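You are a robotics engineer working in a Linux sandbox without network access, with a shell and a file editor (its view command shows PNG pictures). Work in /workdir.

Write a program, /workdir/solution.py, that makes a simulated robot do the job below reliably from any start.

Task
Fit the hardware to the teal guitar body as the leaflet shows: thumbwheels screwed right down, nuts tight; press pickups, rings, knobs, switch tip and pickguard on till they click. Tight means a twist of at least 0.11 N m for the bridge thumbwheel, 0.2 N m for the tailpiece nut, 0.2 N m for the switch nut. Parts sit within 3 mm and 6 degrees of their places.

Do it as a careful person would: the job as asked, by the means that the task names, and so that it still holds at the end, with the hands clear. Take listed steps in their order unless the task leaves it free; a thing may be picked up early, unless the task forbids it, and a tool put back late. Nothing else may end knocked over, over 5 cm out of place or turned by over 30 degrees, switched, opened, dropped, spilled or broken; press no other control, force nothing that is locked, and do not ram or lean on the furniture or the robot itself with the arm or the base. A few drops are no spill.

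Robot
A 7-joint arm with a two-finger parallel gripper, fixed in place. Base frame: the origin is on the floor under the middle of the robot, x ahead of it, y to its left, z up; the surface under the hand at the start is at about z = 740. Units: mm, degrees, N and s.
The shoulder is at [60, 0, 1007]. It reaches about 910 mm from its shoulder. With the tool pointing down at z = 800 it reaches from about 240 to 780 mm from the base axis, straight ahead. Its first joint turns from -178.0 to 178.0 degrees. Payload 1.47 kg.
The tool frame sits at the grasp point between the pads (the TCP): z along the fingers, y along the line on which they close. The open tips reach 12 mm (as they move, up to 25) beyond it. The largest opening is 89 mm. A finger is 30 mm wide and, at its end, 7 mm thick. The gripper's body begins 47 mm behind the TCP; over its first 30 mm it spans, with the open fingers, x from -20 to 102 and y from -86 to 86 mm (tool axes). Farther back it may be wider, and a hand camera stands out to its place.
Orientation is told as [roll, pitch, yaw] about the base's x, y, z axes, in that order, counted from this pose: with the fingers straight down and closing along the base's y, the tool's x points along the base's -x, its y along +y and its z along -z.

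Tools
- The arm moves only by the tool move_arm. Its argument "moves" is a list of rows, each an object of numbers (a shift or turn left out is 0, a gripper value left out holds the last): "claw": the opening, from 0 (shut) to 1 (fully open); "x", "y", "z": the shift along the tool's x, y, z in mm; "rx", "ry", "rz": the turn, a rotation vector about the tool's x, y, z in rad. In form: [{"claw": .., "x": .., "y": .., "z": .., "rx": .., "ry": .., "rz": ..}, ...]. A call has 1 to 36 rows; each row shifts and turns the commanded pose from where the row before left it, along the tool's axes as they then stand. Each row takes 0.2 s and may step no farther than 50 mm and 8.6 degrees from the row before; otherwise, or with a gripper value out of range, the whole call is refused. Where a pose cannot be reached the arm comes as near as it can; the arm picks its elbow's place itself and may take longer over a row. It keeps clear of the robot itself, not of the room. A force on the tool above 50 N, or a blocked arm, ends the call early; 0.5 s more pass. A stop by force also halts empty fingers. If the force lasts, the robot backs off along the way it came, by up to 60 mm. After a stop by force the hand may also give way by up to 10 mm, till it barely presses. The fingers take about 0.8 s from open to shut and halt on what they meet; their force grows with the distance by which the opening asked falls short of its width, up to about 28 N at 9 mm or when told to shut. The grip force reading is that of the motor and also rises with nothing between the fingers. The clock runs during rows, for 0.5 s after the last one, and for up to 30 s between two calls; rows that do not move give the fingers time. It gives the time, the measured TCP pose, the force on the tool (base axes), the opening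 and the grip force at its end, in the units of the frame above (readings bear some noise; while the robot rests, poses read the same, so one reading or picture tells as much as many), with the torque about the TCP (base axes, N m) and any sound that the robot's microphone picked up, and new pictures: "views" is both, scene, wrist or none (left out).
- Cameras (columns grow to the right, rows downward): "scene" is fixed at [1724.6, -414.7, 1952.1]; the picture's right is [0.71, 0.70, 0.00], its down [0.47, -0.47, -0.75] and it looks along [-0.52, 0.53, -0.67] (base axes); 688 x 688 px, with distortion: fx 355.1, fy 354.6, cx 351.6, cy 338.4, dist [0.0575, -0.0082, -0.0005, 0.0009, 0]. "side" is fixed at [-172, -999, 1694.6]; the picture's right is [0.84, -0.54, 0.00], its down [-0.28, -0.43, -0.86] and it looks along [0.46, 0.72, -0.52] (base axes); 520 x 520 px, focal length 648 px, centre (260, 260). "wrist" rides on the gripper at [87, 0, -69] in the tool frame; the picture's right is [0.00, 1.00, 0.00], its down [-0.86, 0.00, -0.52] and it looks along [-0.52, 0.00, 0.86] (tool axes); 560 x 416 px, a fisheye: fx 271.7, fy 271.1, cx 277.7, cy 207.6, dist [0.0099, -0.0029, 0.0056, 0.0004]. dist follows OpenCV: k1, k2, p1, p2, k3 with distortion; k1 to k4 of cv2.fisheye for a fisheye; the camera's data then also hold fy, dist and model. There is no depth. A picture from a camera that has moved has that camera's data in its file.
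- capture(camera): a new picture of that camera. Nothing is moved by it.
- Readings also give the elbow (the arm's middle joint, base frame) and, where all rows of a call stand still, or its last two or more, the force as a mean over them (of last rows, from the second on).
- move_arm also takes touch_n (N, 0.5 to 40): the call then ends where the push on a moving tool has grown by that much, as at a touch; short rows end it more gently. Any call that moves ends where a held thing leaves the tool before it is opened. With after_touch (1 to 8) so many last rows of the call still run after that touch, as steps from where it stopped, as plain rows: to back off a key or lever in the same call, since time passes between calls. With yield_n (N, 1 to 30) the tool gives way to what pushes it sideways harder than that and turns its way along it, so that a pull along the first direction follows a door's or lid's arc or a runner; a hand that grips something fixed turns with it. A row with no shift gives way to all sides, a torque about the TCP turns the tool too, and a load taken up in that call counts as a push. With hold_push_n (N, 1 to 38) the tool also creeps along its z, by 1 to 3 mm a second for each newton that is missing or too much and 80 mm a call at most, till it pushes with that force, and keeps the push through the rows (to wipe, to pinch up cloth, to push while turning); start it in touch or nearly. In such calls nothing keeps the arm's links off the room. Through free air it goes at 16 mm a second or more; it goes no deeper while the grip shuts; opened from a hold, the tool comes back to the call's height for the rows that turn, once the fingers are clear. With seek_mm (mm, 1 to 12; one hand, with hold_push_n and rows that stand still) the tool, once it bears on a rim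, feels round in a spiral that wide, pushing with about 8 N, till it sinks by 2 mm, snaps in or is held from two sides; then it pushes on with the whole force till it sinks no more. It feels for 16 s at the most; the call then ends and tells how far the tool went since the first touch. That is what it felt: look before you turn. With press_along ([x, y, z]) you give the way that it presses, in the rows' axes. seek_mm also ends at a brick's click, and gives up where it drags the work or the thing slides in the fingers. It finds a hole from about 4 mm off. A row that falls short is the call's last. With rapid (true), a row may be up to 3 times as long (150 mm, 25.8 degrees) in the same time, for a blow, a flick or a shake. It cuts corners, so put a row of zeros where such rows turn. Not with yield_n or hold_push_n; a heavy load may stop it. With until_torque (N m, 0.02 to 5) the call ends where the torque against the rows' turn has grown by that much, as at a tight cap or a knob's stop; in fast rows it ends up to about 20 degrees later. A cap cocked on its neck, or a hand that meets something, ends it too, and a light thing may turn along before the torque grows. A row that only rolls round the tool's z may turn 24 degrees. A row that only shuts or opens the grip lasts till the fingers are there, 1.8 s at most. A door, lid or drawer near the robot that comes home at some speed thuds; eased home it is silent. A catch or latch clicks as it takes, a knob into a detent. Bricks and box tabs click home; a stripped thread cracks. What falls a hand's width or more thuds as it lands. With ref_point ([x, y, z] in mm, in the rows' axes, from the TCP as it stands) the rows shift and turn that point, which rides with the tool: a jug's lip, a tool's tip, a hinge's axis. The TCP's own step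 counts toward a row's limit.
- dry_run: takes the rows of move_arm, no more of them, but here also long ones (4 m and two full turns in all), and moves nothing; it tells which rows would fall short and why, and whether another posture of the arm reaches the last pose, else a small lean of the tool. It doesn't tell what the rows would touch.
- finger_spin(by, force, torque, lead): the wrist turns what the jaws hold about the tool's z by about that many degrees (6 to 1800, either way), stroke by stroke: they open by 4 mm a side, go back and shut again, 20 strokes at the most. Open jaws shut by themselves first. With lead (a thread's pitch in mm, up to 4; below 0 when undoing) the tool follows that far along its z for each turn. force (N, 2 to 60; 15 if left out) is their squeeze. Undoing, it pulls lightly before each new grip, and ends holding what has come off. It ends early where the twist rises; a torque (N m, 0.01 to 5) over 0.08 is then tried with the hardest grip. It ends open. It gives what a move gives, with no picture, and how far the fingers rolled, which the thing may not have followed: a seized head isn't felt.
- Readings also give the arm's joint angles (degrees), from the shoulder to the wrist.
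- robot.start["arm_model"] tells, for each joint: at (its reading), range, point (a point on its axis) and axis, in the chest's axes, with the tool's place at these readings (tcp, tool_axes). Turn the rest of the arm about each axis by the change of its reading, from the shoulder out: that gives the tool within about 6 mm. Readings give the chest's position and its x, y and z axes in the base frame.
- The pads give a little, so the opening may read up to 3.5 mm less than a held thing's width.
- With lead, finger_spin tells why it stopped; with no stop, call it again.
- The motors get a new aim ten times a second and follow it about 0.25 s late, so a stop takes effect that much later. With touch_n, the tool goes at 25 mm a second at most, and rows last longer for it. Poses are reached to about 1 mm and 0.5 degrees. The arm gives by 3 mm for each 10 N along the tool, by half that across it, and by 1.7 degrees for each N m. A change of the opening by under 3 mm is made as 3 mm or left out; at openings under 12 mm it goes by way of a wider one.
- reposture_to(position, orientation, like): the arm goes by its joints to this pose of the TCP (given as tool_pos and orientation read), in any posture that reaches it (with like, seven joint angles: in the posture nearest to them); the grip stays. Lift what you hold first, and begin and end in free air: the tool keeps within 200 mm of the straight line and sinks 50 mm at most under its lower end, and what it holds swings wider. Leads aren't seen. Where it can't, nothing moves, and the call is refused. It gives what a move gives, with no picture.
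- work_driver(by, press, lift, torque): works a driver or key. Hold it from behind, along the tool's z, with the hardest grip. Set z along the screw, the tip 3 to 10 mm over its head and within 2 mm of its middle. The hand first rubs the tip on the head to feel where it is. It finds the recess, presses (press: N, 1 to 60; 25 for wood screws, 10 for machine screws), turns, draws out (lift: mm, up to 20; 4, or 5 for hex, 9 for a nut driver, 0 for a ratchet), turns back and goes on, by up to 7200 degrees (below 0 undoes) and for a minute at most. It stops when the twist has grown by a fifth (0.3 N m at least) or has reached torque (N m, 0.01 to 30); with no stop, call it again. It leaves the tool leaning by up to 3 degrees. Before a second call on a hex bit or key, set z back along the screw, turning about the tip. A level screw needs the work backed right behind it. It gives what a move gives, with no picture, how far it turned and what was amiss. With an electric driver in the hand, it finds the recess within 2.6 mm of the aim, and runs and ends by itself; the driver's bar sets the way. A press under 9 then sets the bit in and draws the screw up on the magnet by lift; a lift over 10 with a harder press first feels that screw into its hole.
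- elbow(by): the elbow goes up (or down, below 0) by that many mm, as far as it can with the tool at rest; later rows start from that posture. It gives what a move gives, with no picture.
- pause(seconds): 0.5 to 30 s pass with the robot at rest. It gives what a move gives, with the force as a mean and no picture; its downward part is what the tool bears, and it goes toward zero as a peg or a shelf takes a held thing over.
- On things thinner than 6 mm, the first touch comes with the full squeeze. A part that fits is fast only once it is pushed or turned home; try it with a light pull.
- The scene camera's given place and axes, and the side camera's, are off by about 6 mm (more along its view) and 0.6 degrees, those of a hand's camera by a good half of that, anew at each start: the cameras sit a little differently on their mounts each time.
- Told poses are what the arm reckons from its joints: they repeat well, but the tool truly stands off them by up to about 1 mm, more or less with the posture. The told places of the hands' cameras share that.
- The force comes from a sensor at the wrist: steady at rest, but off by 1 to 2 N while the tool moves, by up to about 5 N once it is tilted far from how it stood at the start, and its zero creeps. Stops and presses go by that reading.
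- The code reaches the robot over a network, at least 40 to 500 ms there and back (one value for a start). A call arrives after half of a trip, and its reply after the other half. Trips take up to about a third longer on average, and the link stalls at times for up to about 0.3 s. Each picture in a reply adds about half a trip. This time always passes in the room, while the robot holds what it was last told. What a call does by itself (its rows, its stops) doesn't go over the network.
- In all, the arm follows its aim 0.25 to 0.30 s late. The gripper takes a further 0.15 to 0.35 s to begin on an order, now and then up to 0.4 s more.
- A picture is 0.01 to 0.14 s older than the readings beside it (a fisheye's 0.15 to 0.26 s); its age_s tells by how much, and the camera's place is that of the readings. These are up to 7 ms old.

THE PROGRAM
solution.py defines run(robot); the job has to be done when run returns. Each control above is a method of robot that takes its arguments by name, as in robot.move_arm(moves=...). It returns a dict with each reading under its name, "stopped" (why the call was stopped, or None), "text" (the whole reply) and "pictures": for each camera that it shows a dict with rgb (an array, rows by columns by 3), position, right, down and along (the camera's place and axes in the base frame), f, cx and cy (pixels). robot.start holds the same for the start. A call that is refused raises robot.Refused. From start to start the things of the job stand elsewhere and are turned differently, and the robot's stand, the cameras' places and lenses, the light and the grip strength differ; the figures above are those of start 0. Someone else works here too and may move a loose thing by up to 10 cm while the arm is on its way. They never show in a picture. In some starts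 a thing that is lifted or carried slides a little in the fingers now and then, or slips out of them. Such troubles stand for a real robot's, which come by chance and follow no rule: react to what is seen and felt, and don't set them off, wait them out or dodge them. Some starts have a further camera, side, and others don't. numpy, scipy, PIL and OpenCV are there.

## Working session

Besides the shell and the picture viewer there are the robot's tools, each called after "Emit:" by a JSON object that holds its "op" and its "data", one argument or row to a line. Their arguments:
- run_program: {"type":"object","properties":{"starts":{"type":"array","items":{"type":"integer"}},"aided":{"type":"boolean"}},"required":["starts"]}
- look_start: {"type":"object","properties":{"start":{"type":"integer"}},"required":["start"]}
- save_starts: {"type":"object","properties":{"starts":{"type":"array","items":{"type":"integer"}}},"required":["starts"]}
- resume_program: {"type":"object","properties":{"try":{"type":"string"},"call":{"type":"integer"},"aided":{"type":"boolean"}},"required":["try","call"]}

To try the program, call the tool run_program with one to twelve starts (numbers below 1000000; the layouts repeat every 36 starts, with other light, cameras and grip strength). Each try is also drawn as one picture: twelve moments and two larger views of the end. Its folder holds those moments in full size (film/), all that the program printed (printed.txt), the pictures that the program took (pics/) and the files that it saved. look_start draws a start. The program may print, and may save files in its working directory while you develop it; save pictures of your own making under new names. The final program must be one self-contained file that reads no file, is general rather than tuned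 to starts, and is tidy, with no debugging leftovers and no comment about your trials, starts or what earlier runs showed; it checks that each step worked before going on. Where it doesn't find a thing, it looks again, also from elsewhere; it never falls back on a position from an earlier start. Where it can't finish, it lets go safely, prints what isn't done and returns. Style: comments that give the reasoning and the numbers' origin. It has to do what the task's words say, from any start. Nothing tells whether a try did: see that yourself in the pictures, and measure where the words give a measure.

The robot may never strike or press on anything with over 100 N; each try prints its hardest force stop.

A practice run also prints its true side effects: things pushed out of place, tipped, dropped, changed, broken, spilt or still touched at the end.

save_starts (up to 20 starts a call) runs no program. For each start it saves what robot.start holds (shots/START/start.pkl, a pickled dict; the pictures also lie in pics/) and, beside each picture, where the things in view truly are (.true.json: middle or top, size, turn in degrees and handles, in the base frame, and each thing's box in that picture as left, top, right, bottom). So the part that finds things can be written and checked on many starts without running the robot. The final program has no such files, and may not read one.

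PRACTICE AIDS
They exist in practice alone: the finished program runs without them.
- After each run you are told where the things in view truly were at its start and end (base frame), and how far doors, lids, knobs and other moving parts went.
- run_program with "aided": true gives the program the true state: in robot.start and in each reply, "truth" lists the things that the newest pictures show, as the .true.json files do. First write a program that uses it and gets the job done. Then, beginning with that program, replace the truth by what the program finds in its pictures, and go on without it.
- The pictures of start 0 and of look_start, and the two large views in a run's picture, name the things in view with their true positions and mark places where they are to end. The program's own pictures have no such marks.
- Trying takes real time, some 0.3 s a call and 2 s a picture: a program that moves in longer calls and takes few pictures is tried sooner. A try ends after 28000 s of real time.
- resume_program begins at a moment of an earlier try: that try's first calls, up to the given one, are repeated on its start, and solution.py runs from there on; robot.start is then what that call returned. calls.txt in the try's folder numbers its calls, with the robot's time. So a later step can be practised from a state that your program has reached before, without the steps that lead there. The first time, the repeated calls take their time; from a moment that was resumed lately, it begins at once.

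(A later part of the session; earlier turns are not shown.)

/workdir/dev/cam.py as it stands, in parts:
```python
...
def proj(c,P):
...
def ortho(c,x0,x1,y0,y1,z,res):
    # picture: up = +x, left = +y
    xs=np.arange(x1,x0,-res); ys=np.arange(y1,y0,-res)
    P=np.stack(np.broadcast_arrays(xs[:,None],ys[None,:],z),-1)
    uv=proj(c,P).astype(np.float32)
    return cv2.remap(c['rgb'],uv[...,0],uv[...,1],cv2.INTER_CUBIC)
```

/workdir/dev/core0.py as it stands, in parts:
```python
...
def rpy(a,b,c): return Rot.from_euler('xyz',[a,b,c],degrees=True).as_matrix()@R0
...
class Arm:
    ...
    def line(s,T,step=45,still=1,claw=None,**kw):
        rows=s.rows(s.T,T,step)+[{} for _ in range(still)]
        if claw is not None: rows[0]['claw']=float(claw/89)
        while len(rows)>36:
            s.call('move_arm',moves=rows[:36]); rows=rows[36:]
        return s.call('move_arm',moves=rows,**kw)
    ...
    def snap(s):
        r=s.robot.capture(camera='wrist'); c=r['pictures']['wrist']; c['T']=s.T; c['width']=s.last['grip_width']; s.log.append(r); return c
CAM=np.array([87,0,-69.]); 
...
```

View /workdir/v/a.png

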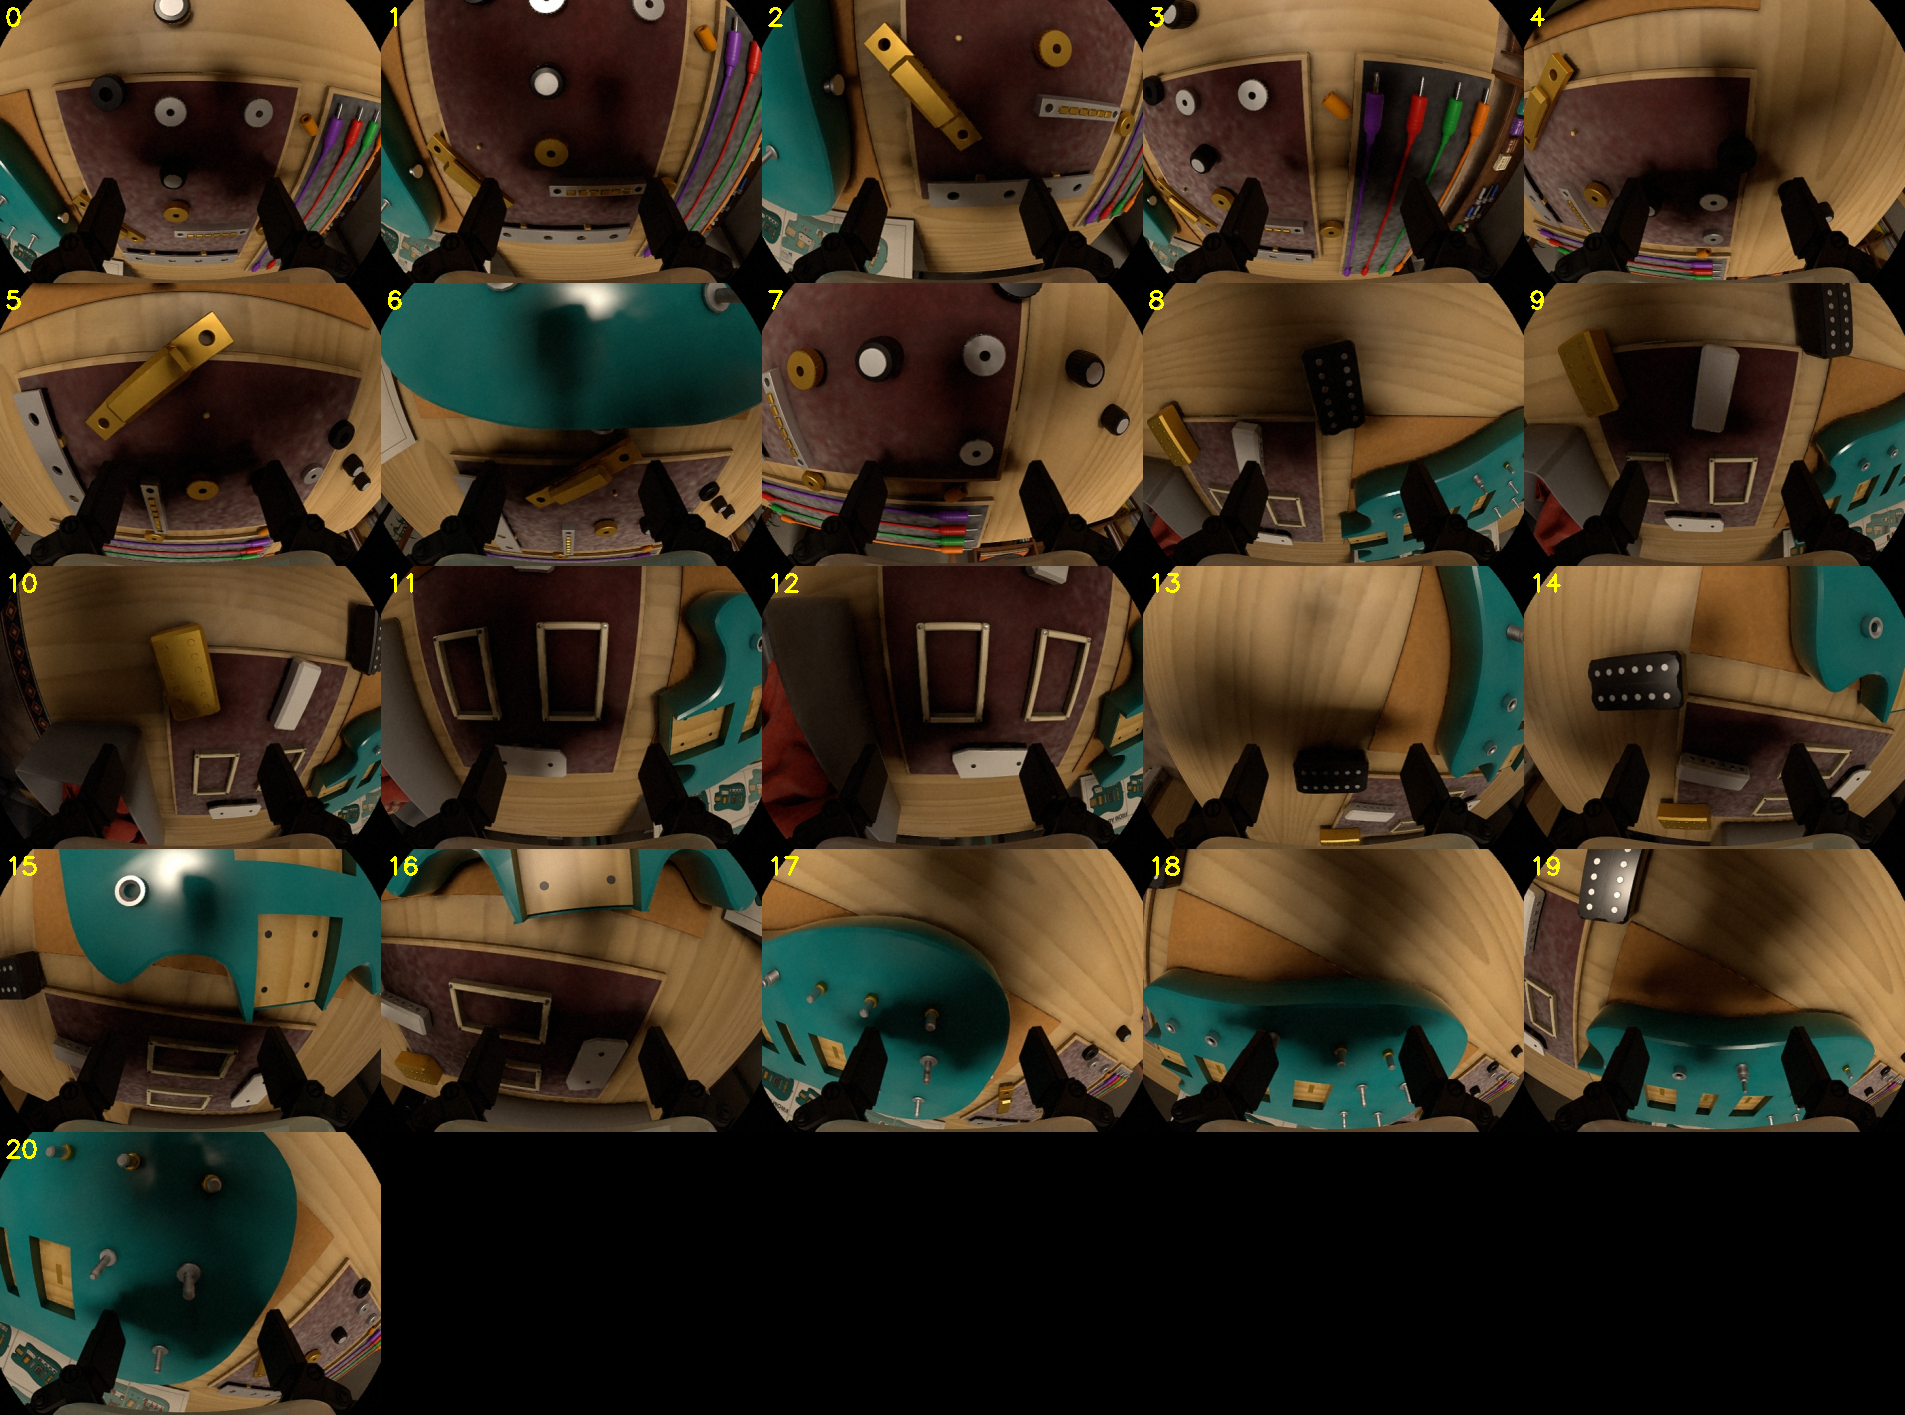

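```bash
cd /workdir && cat > /tmp/s.py <<'E'
import sys; sys.path.insert(0,'dev')
from cam import *
pics=pickle.load(open('runs/006_start8/pics.pkl','rb'))
d=pickle.load(open('shots/8/start.pkl','rb'))['pictures']['wrist']
ims=[ortho(c,440,780,-230,280,789,1.1) for c in [d]+[pics[i] for i in (0,1,2,6,8,9,11)]]
for i,im in zip(['s',0,1,2,6,8,9,11],ims): cv2.putText(im,str(i),(5,25),0,.8,(255,255,0),2)
cv2.imwrite('v/a.png',np.vstack([np.hstack(ims[i:i+4]) for i in range(0,len(ims),4)])[...,::-1])
for i,c in enumerate(pics): print(i,c['T'][:3,3],end=';')
E
python3 /tmp/s.py
```

```text
0 [523.2 378.8 806.3];1 [598.6 380.3 807.3];2 [677.9 299.7 806.6];3 [538.3 481.  801.9];4 [484.1 334.2 787.2];5 [600.2 334.5 787.3];6 [629.6 254.7 787.4];7 [499.7 434.2 782.7];8 [ 463.7 -213.1  830.6];9 [ 532.  -299.9  830.5];10 [ 512.9 -400.1  830.8];11 [ 645.1 -280.1  821.8];12 [ 644.9 -370.4  820.5];13 [ 419.1 -152.8  810.6];14 [ 489.3 -240.5  809.9];15 [ 601.3 -219.   800.2];16 [ 669.2 -265.6  800.3];17 [484.3  99.7 815.5];18 [484.  -20.4 815.7];19 [ 484.4 -101.4  816.6];20 [565.2 130.3 815.4];
```

View /workdir/v/a.png

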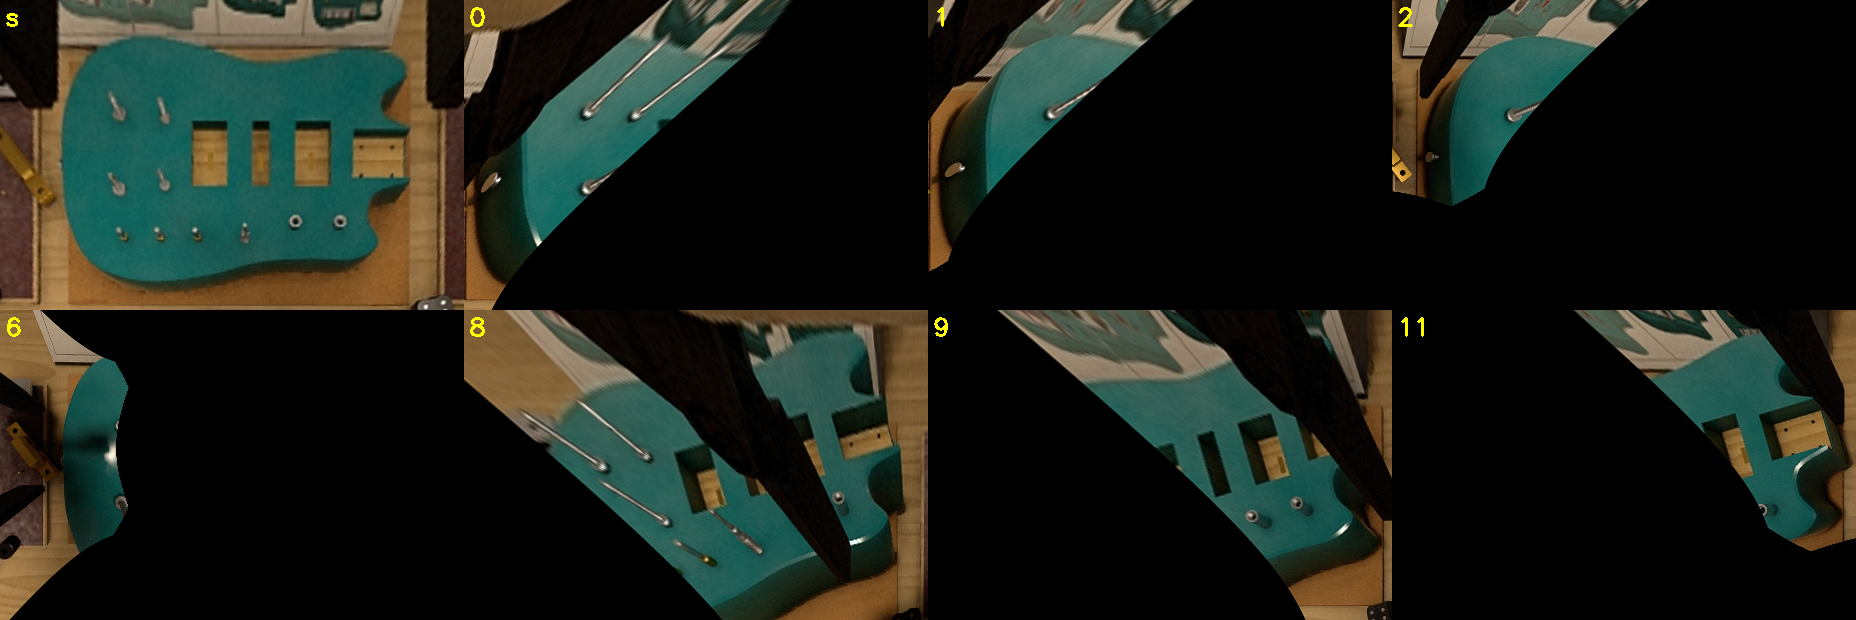

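```bash
cd /workdir && cat > /tmp/s.py <<'E'
import sys; sys.path.insert(0,'dev')
from cam import *
pics=pickle.load(open('runs/006_start8/pics.pkl','rb'))
def crop(i,P,r=55,out=380):
    c=pics[i]; u,v=proj(c,np.array(P,float)); 
    M=np.array([[2*r/out,0,u-r],[0,2*r/out,v-r]])
    im=cv2.warpAffine(c['rgb'],M,(out,out),flags=cv2.INTER_CUBIC|cv2.WARP_INVERSE_MAP)
    im=np.clip((im/255.)**0.6*270,0,255).astype('uint8'); cv2.putText(im,str(i),(5,25),0,.8,(255,255,0),2); return im
ims=[crop(0,(485,365,752),35),crop(7,(485,427,752),35),crop(0,(470,321,752),35),crop(2,(591,365,754),35),crop(7,(538,365,757),40),
crop(2,(625,282,756),110),crop(5,(625,282,756),125),crop(2,(633,405,755),80),crop(3,(498,483,746),30),crop(0,(498,483,746),30),
crop(2,(718,365,757),130),crop(5,(718,330,757),100),crop(12,(715,-325,757),70),crop(16,(715,-325,757),70),crop(11,(612,-280,752),90),
crop(10,(478,-403,761),85),crop(14,(428,-213,757),85),crop(14,(499,-301,757),65),crop(10,(499,-301,757),65),crop(16,(612,-280,752),90)]
cv2.imwrite('v/a.png',np.vstack([np.hstack(ims[i:i+5]) for i in range(0,len(ims),5)])[...,::-1])
E
python3 /tmp/s.py
```

```text
(no output)
```

View /workdir/v/a.png

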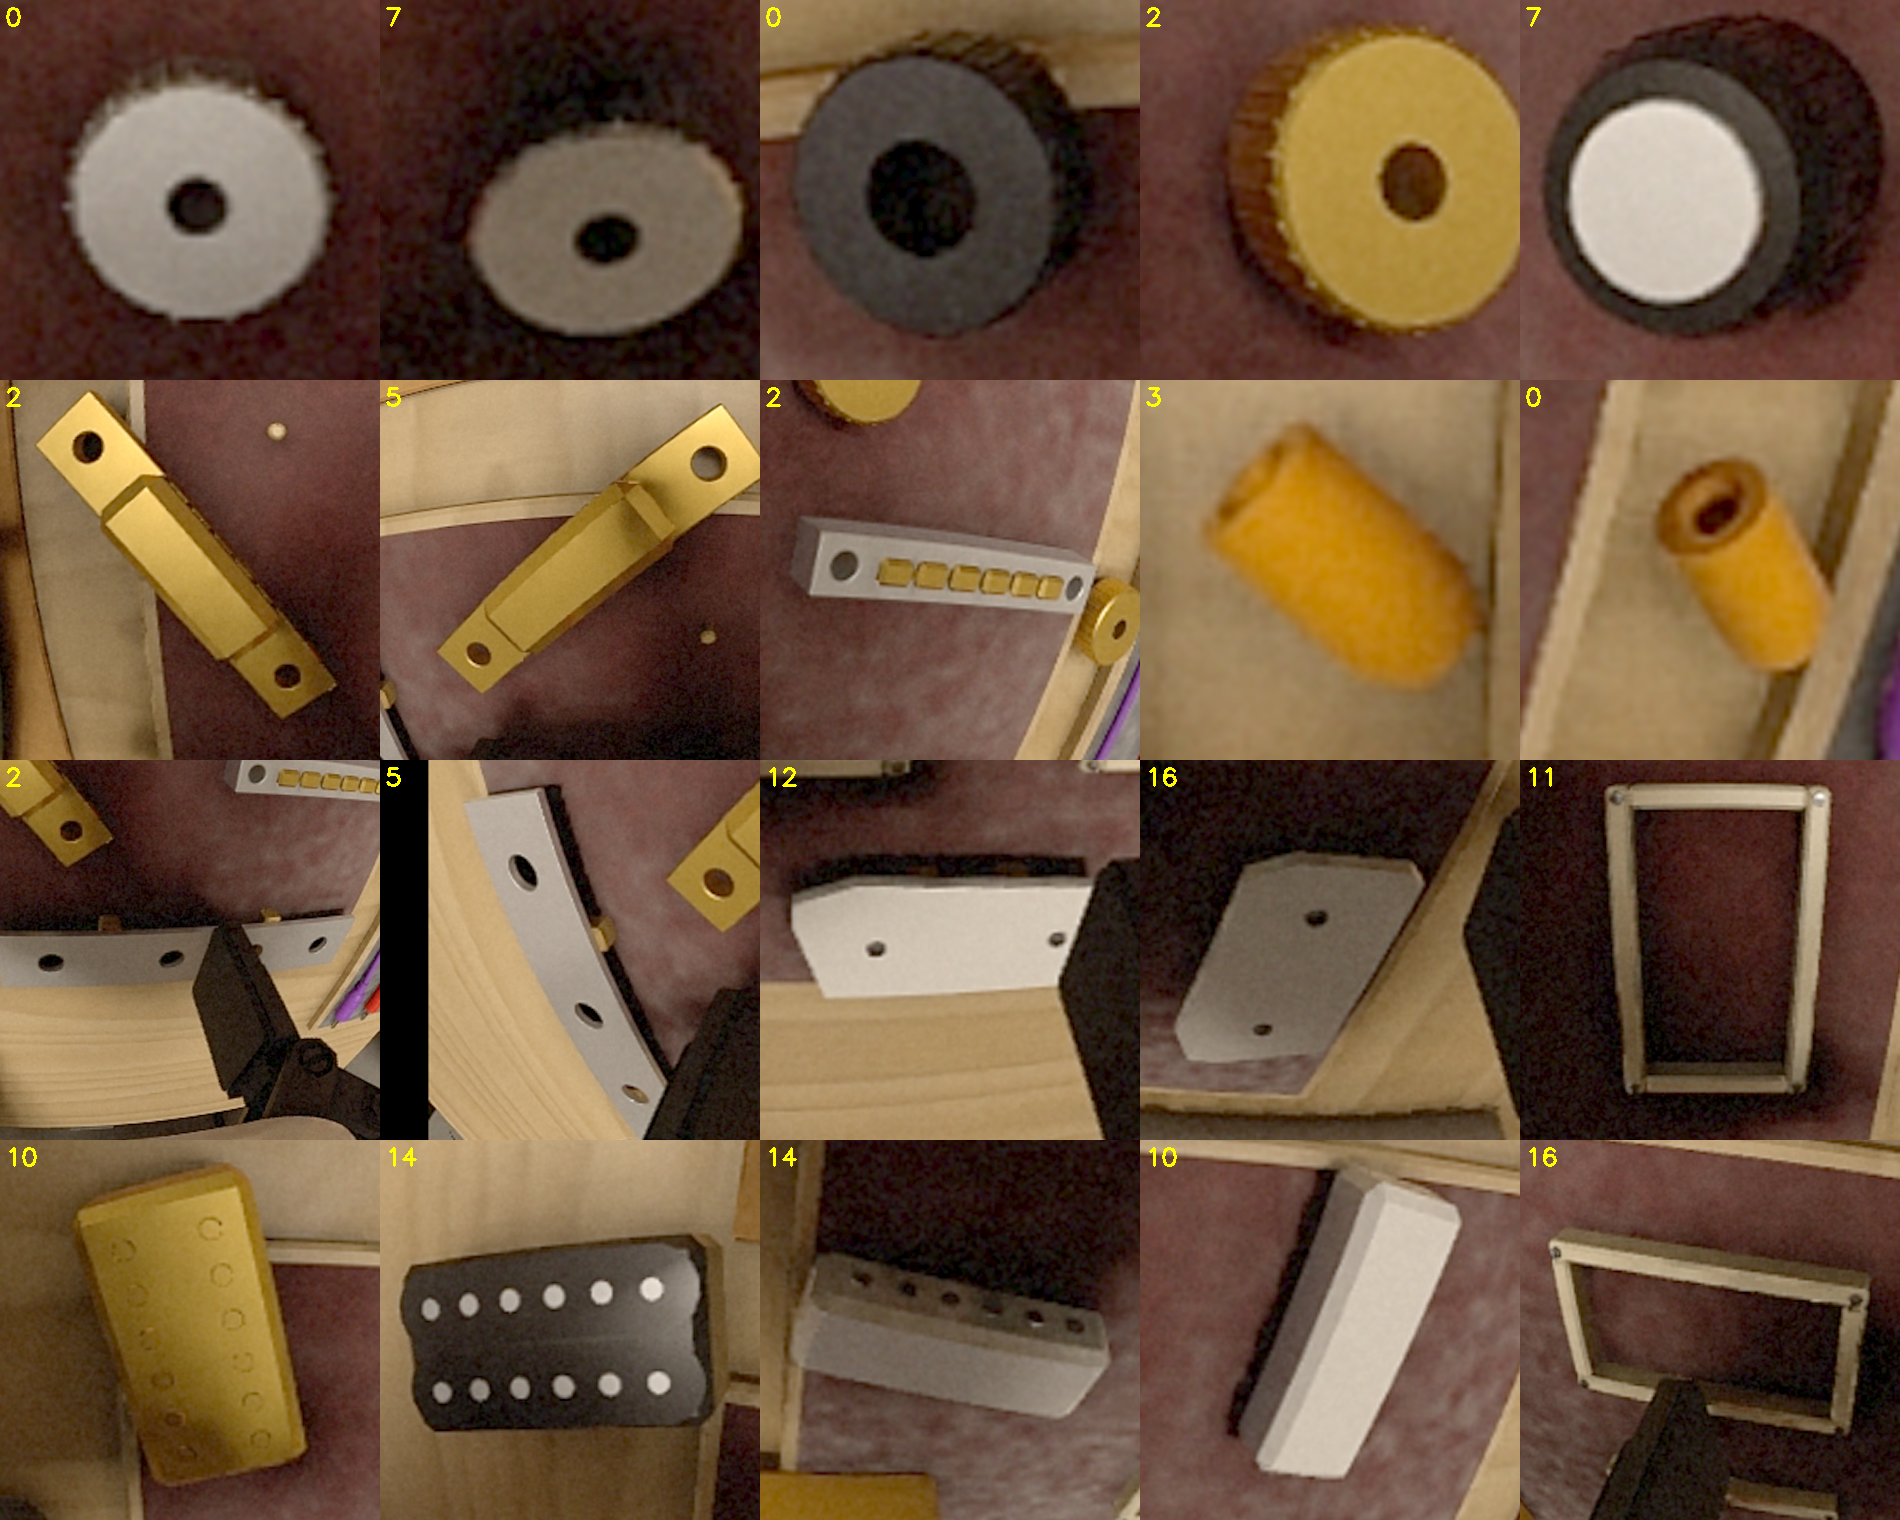

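```bash
cd /workdir && cat > /tmp/s.py <<'E'
import sys; sys.path.insert(0,'dev')
from cam import *
pics=pickle.load(open('runs/005_start8/pics.pkl','rb'))
c=pics[12]
res=.22
im=ortho(c,460,760,-180,230,789,res)
for x in range(460,761,20):
    r=int((760-x)/res); cv2.line(im,(0,r),(15,r),(255,255,0)); cv2.putText(im,str(x),(18,r+4),0,.45,(255,255,0),1)
for y in range(-180,231,20):
    r=int((230-y)/res); cv2.line(im,(r,0),(r,15),(255,255,0)); cv2.putText(im,str(y),(r-12,28),0,.45,(255,255,0),1)
cv2.imwrite('v/a.png',im[...,::-1])
E
python3 /tmp/s.py
```

```text
(no output)
```

View /workdir/v/a.png

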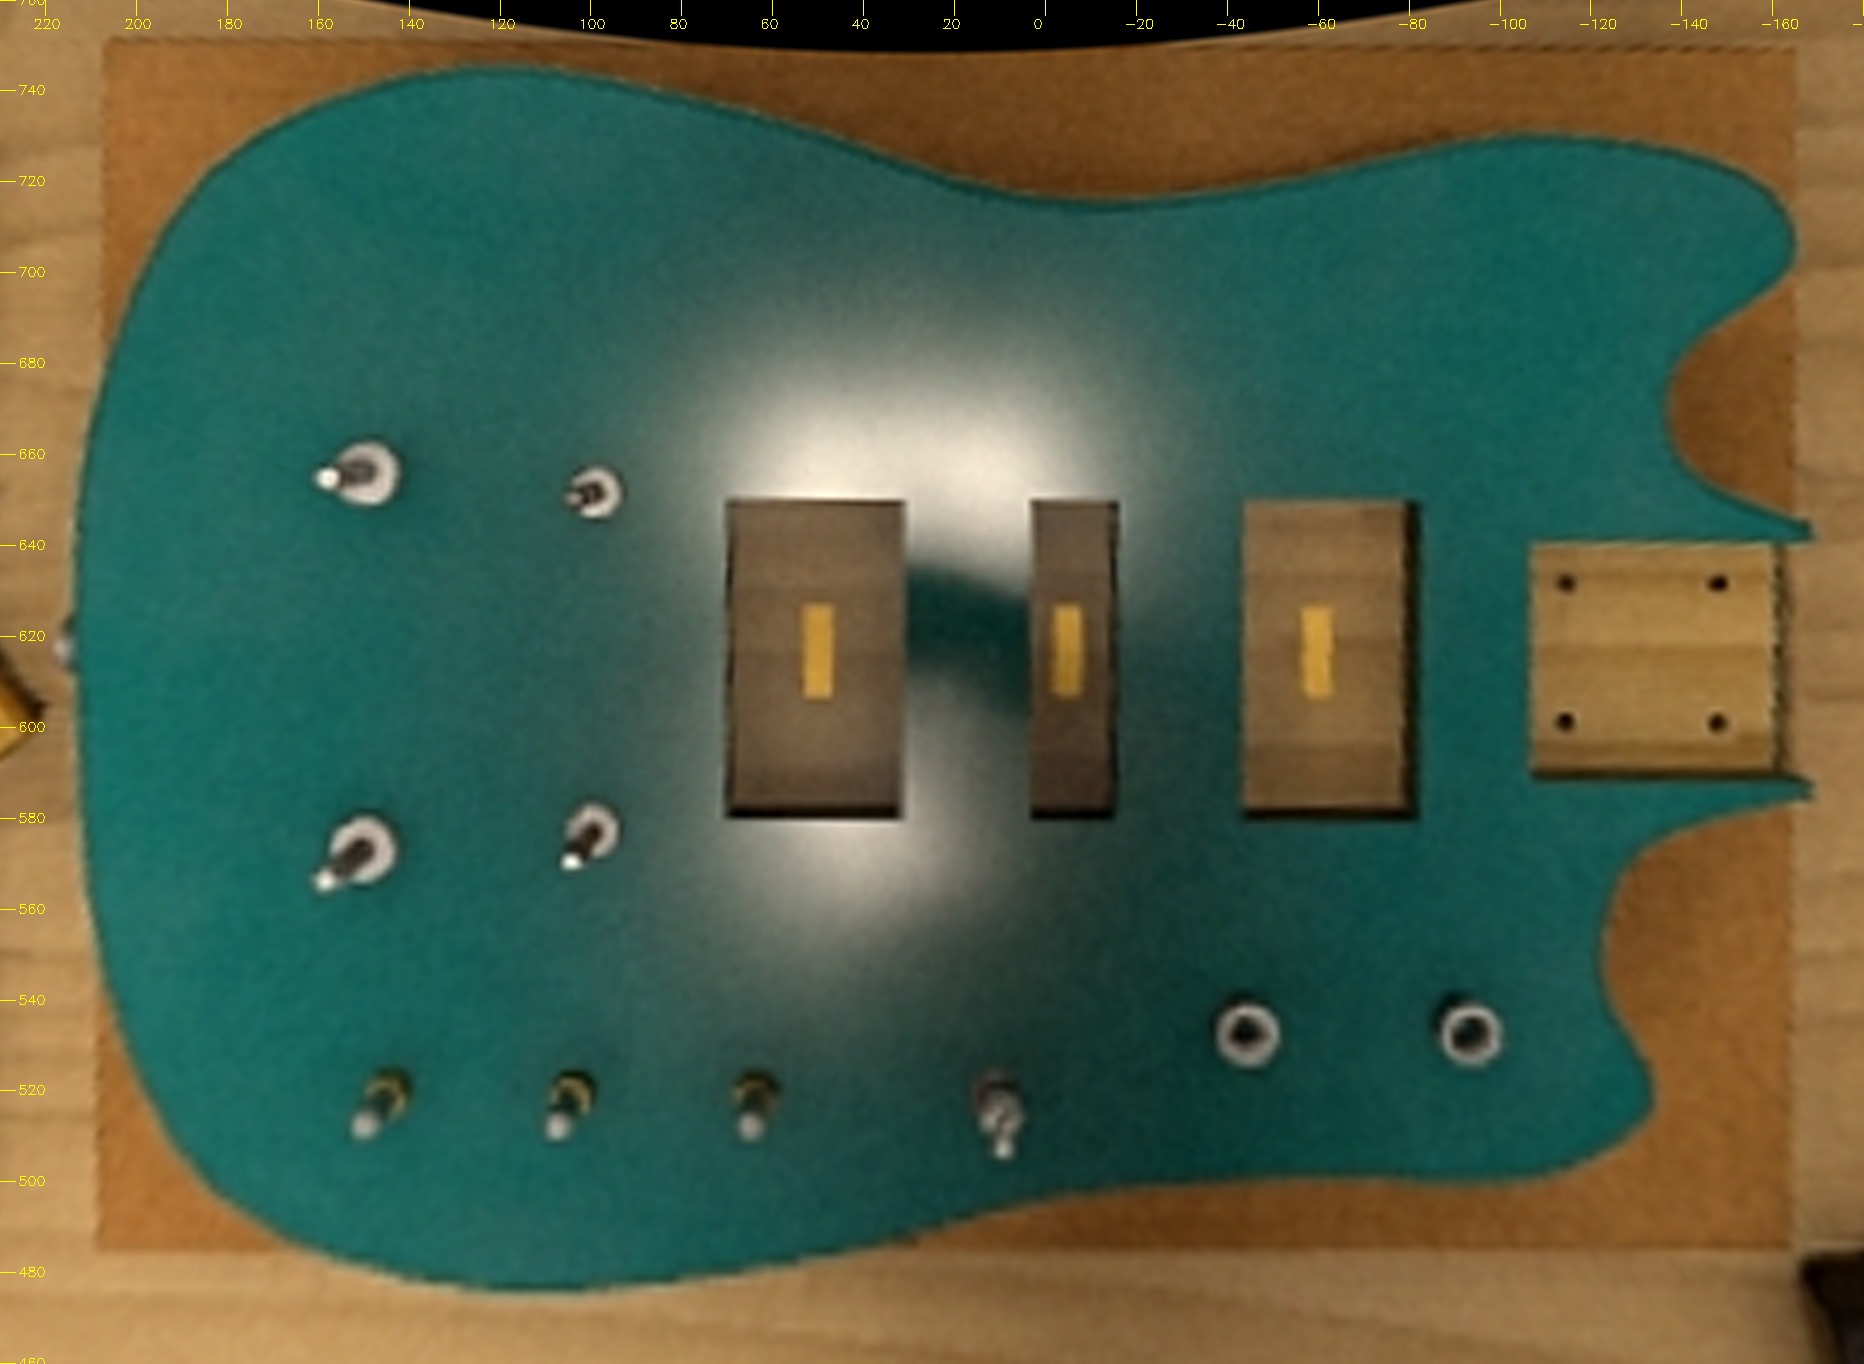

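```bash
cd /workdir && cat > /tmp/s.py <<'E'
import sys; sys.path.insert(0,'dev')
from cam import *
np.set_printoptions(precision=2,suppress=True,linewidth=160)
for run in ('005_start8','006_start8'):
  pics=pickle.load(open(f'runs/{run}/pics.pkl','rb'))
  for c in pics:
    Rc=np.array([c['right'],c['down'],c['along']]).T
    a=np.radians(31.15); M=np.array([[0,1,0],[-np.cos(a),0,-np.sin(a)],[-np.sin(a),0,np.cos(a)]]).T
    Rt=Rc@M.T
    tcp=c['position']-Rt@np.array([86.65,0,-69.4])
    from scipy.spatial.transform import Rotation as Rot
    print(c['T'][:3,3],tcp-c['T'][:3,3],np.degrees(Rot.from_matrix(Rt@c['T'][:3,:3].T).as_rotvec()))
E
python3 /tmp/s.py
```

```text
[590.  191.9 873.9] [-0.52  0.15  0.22] [ 0.08 -0.05 -0.06]
[560.5 102.4 873.3] [-0.4   0.09  0.37] [ 0.11 -0.04 -0.08]
[569.6   2.6 874.1] [-0.52  0.1   0.19] [ 0.02 -0.06 -0.08]
[589.9 -77.2 873.4] [-0.6  -0.26  0.01] [ 0.07  0.04 -0.07]
[590.2 107.5 874. ] [-0.66  0.27 -0.07] [ 0.08 -0.04 -0.06]
[560.7  18.2 873.4] [-0.49 -0.24 -0.05] [ 0.07 -0.08 -0.09]
[570.6 -82.1 873.3] [-0.63 -0.02  0.02] [ 0.01  0.02 -0.05]
[ 590.  -162.1  873.7] [-0.47  0.32 -0.27] [ 0.05 -0.03 -0.06]
[548.1 150.1 874.3] [-0.59  0.11 -0.06] [ 0.06 -0.07 -0.06]
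[517.4  59.8 873.5] [-0.48  0.04 -0.07] [ 0.09 -0.08 -0.01]
[527.5 -39.9 872.9] [-0.7   0.34 -0.23] [ 0.08 -0.06 -0.02]
[ 548.2 -120.   873.4] [-0.66  0.37 -0.28] [ 0.02  0.02 -0.05]
[ 587.3   30.  1043.7] [-0.25  0.15  0.06] [ 0.03 -0.09 -0.01]
[ 609.9   52.8 1043.7] [-0.43  0.07  0.3 ] [ 0.09 -0.01 -0.01]
[523.2 378.8 806.3] [-0.38  0.24  0.17] [ 0.12 -0.05 -0.05]
[598.6 380.3 807.3] [-0.49  0.02 -0.03] [ 0.1  -0.05 -0.05]
[677.9 299.7 806.6] [-0.62  0.1  -0.05] [ 0.02 -0.03 -0.01]
[538.3 481.  801.9] [-0.42 -0.27  0.25] [ 0.09 -0.03 -0.03]
[484.1 334.2 787.2] [-0.75  0.28  0.07] [ 0.11 -0.04 -0.01]
[600.2 334.5 787.3] [-0.69 -0.1  -0.01] [ 0.09  0.   -0.04]
[629.6 254.7 787.4] [-0.17 -0.17  0.03] [ 0.05 -0.05 -0.03]
[499.7 434.2 782.7] [-0.42 -0.09  0.1 ] [ 0.04 -0.06 -0.06]
[ 463.7 -213.1  830.6] [-0.35  0.12  0.08] [ 0.02 -0.02 -0.04]
[ 532.  -299.9  830.5] [-0.52 -0.07  0.21] [ 0.   -0.04 -0.02]
[ 512.9 -400.1  830.8] [-0.55  0.36 -0.02] [ 0.02 -0.02 -0.01]
[ 645.1 -280.1  821.8] [-0.26  0.12 -0.13] [ 0.08 -0.09 -0.07]
[ 644.9 -370.4  820.5] [-0.61  0.08 -0.02] [ 0.05 -0.02 -0.06]
[ 419.1 -152.8  810.6] [-0.47  0.26 -0.1 ] [ 0.05 -0.07 -0.04]
[ 489.3 -240.5  809.9] [-0.72  0.52 -0.43] [ 0.09 -0.02 -0.04]
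[ 601.3 -219.   800.2] [-0.68  0.1  -0.15] [ 0.07 -0.05 -0.09]
[ 669.2 -265.6  800.3] [-0.65  0.21 -0.25] [ 0.12 -0.02 -0.08]
[484.3  99.7 815.5] [-0.42  0.03  0.2 ] [0.06 0.03 0.  ]
[484.  -20.4 815.7] [-0.56  0.2   0.23] [ 0.    0.01 -0.04]
[ 484.4 -101.4  816.6] [-0.31  0.19  0.12] [ 0.02 -0.01 -0.08]
[565.2 130.3 815.4] [-0.54 -0.38  0.2 ] [ 0.05 -0.08 -0.1 ]
```

```bash
cd /workdir && cat > /tmp/s.py <<'E'
import sys; sys.path.insert(0,'dev')
from core0 import *
o=[]
for s in range(36):
    d=pickle.load(open(f'shots/{s}/start.pkl','rb')); c=d['pictures']['wrist']; m=d['arm_model']
    Rt=rpy(*d['orientation']); Rc=np.array([c['right'],c['down'],c['along']]).T
    Ra=np.array(m['tool_axes']).T; Ch=np.array(d['chest axes']).T
    pa=Ch@np.array(m['tcp'])+d['chest position']
    al=(Ch@Ra).T@c['along']
    o.append(np.r_[Rt.T@(c['position']-d['tool_pos']),(Ch@Ra).T@(c['position']-pa),np.degrees(np.arctan2(-al[0],al[2])),np.degrees(al[1])])
o=np.array(o); np.set_printoptions(precision=3); print(o.mean(0),o.std(0))
E
python3 /tmp/s.py
cat > dev/p1_geom.py <<'E'
import numpy as np
import cv2
from scipy import ndimage
from scipy.spatial import ConvexHull
from scipy.spatial.transform import Rotation

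X, Y, Z = np.eye(3)


def turn(axis, degrees):
    """Rotation matrix about a unit axis."""
    return cv2.Rodrigues(np.radians(degrees) * np.asarray(axis, float))[0]


def rotvec(R):
    return Rotation.from_matrix(R).as_rotvec()


def pose(p=(0, 0, 0), R=np.eye(3)):
    T = np.eye(4)
    T[:3, :3], T[:3, 3] = R, p
    return T


def inv(T):
    return pose(-T[:3, :3].T @ T[:3, 3], T[:3, :3].T)


def apply(T, points):
    return np.asarray(points, float) @ T[:3, :3].T + T[:3, 3]


def shifted(T, by):
    """The pose moved by a vector of the base frame."""
    return pose(T[:3, 3] + by, T[:3, :3])


def unit(v):
    return v / np.maximum(np.linalg.norm(v, axis=-1, keepdims=True), 1e-9)


def angle(a, b):
    return float(np.degrees(np.arccos(np.clip(unit(a) @ unit(b), -1, 1))))


def align(a, b):
    """The smallest rotation that takes direction a to direction b."""
    axis = np.cross(a, b)
    if np.linalg.norm(axis) < 1e-6:
        axis = np.cross(a, X if abs(a[0]) < 0.7 else Y)
    return turn(unit(axis), angle(a, b))


def nudged(T, step):
    """The pose shifted by step[:3] and turned about its own origin by step[3:] (rad)."""
    return pose(T[:3, 3] + step[:3], cv2.Rodrigues(np.array(step[3:6], float))[0] @ T[:3, :3])


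def gap(A, B):
    """Distance (mm) and angle (degrees) between two poses."""
    return np.linalg.norm(A[:3, 3] - B[:3, 3]), np.degrees(np.linalg.norm(rotvec(A[:3, :3].T @ B[:3, :3])))
E
```

```text
[ 86.659   0.121 -69.368  86.663   0.15  -69.377  31.134   0.005] [0.427 0.416 0.176 0.417 0.369 0.188 0.047 0.046]
```

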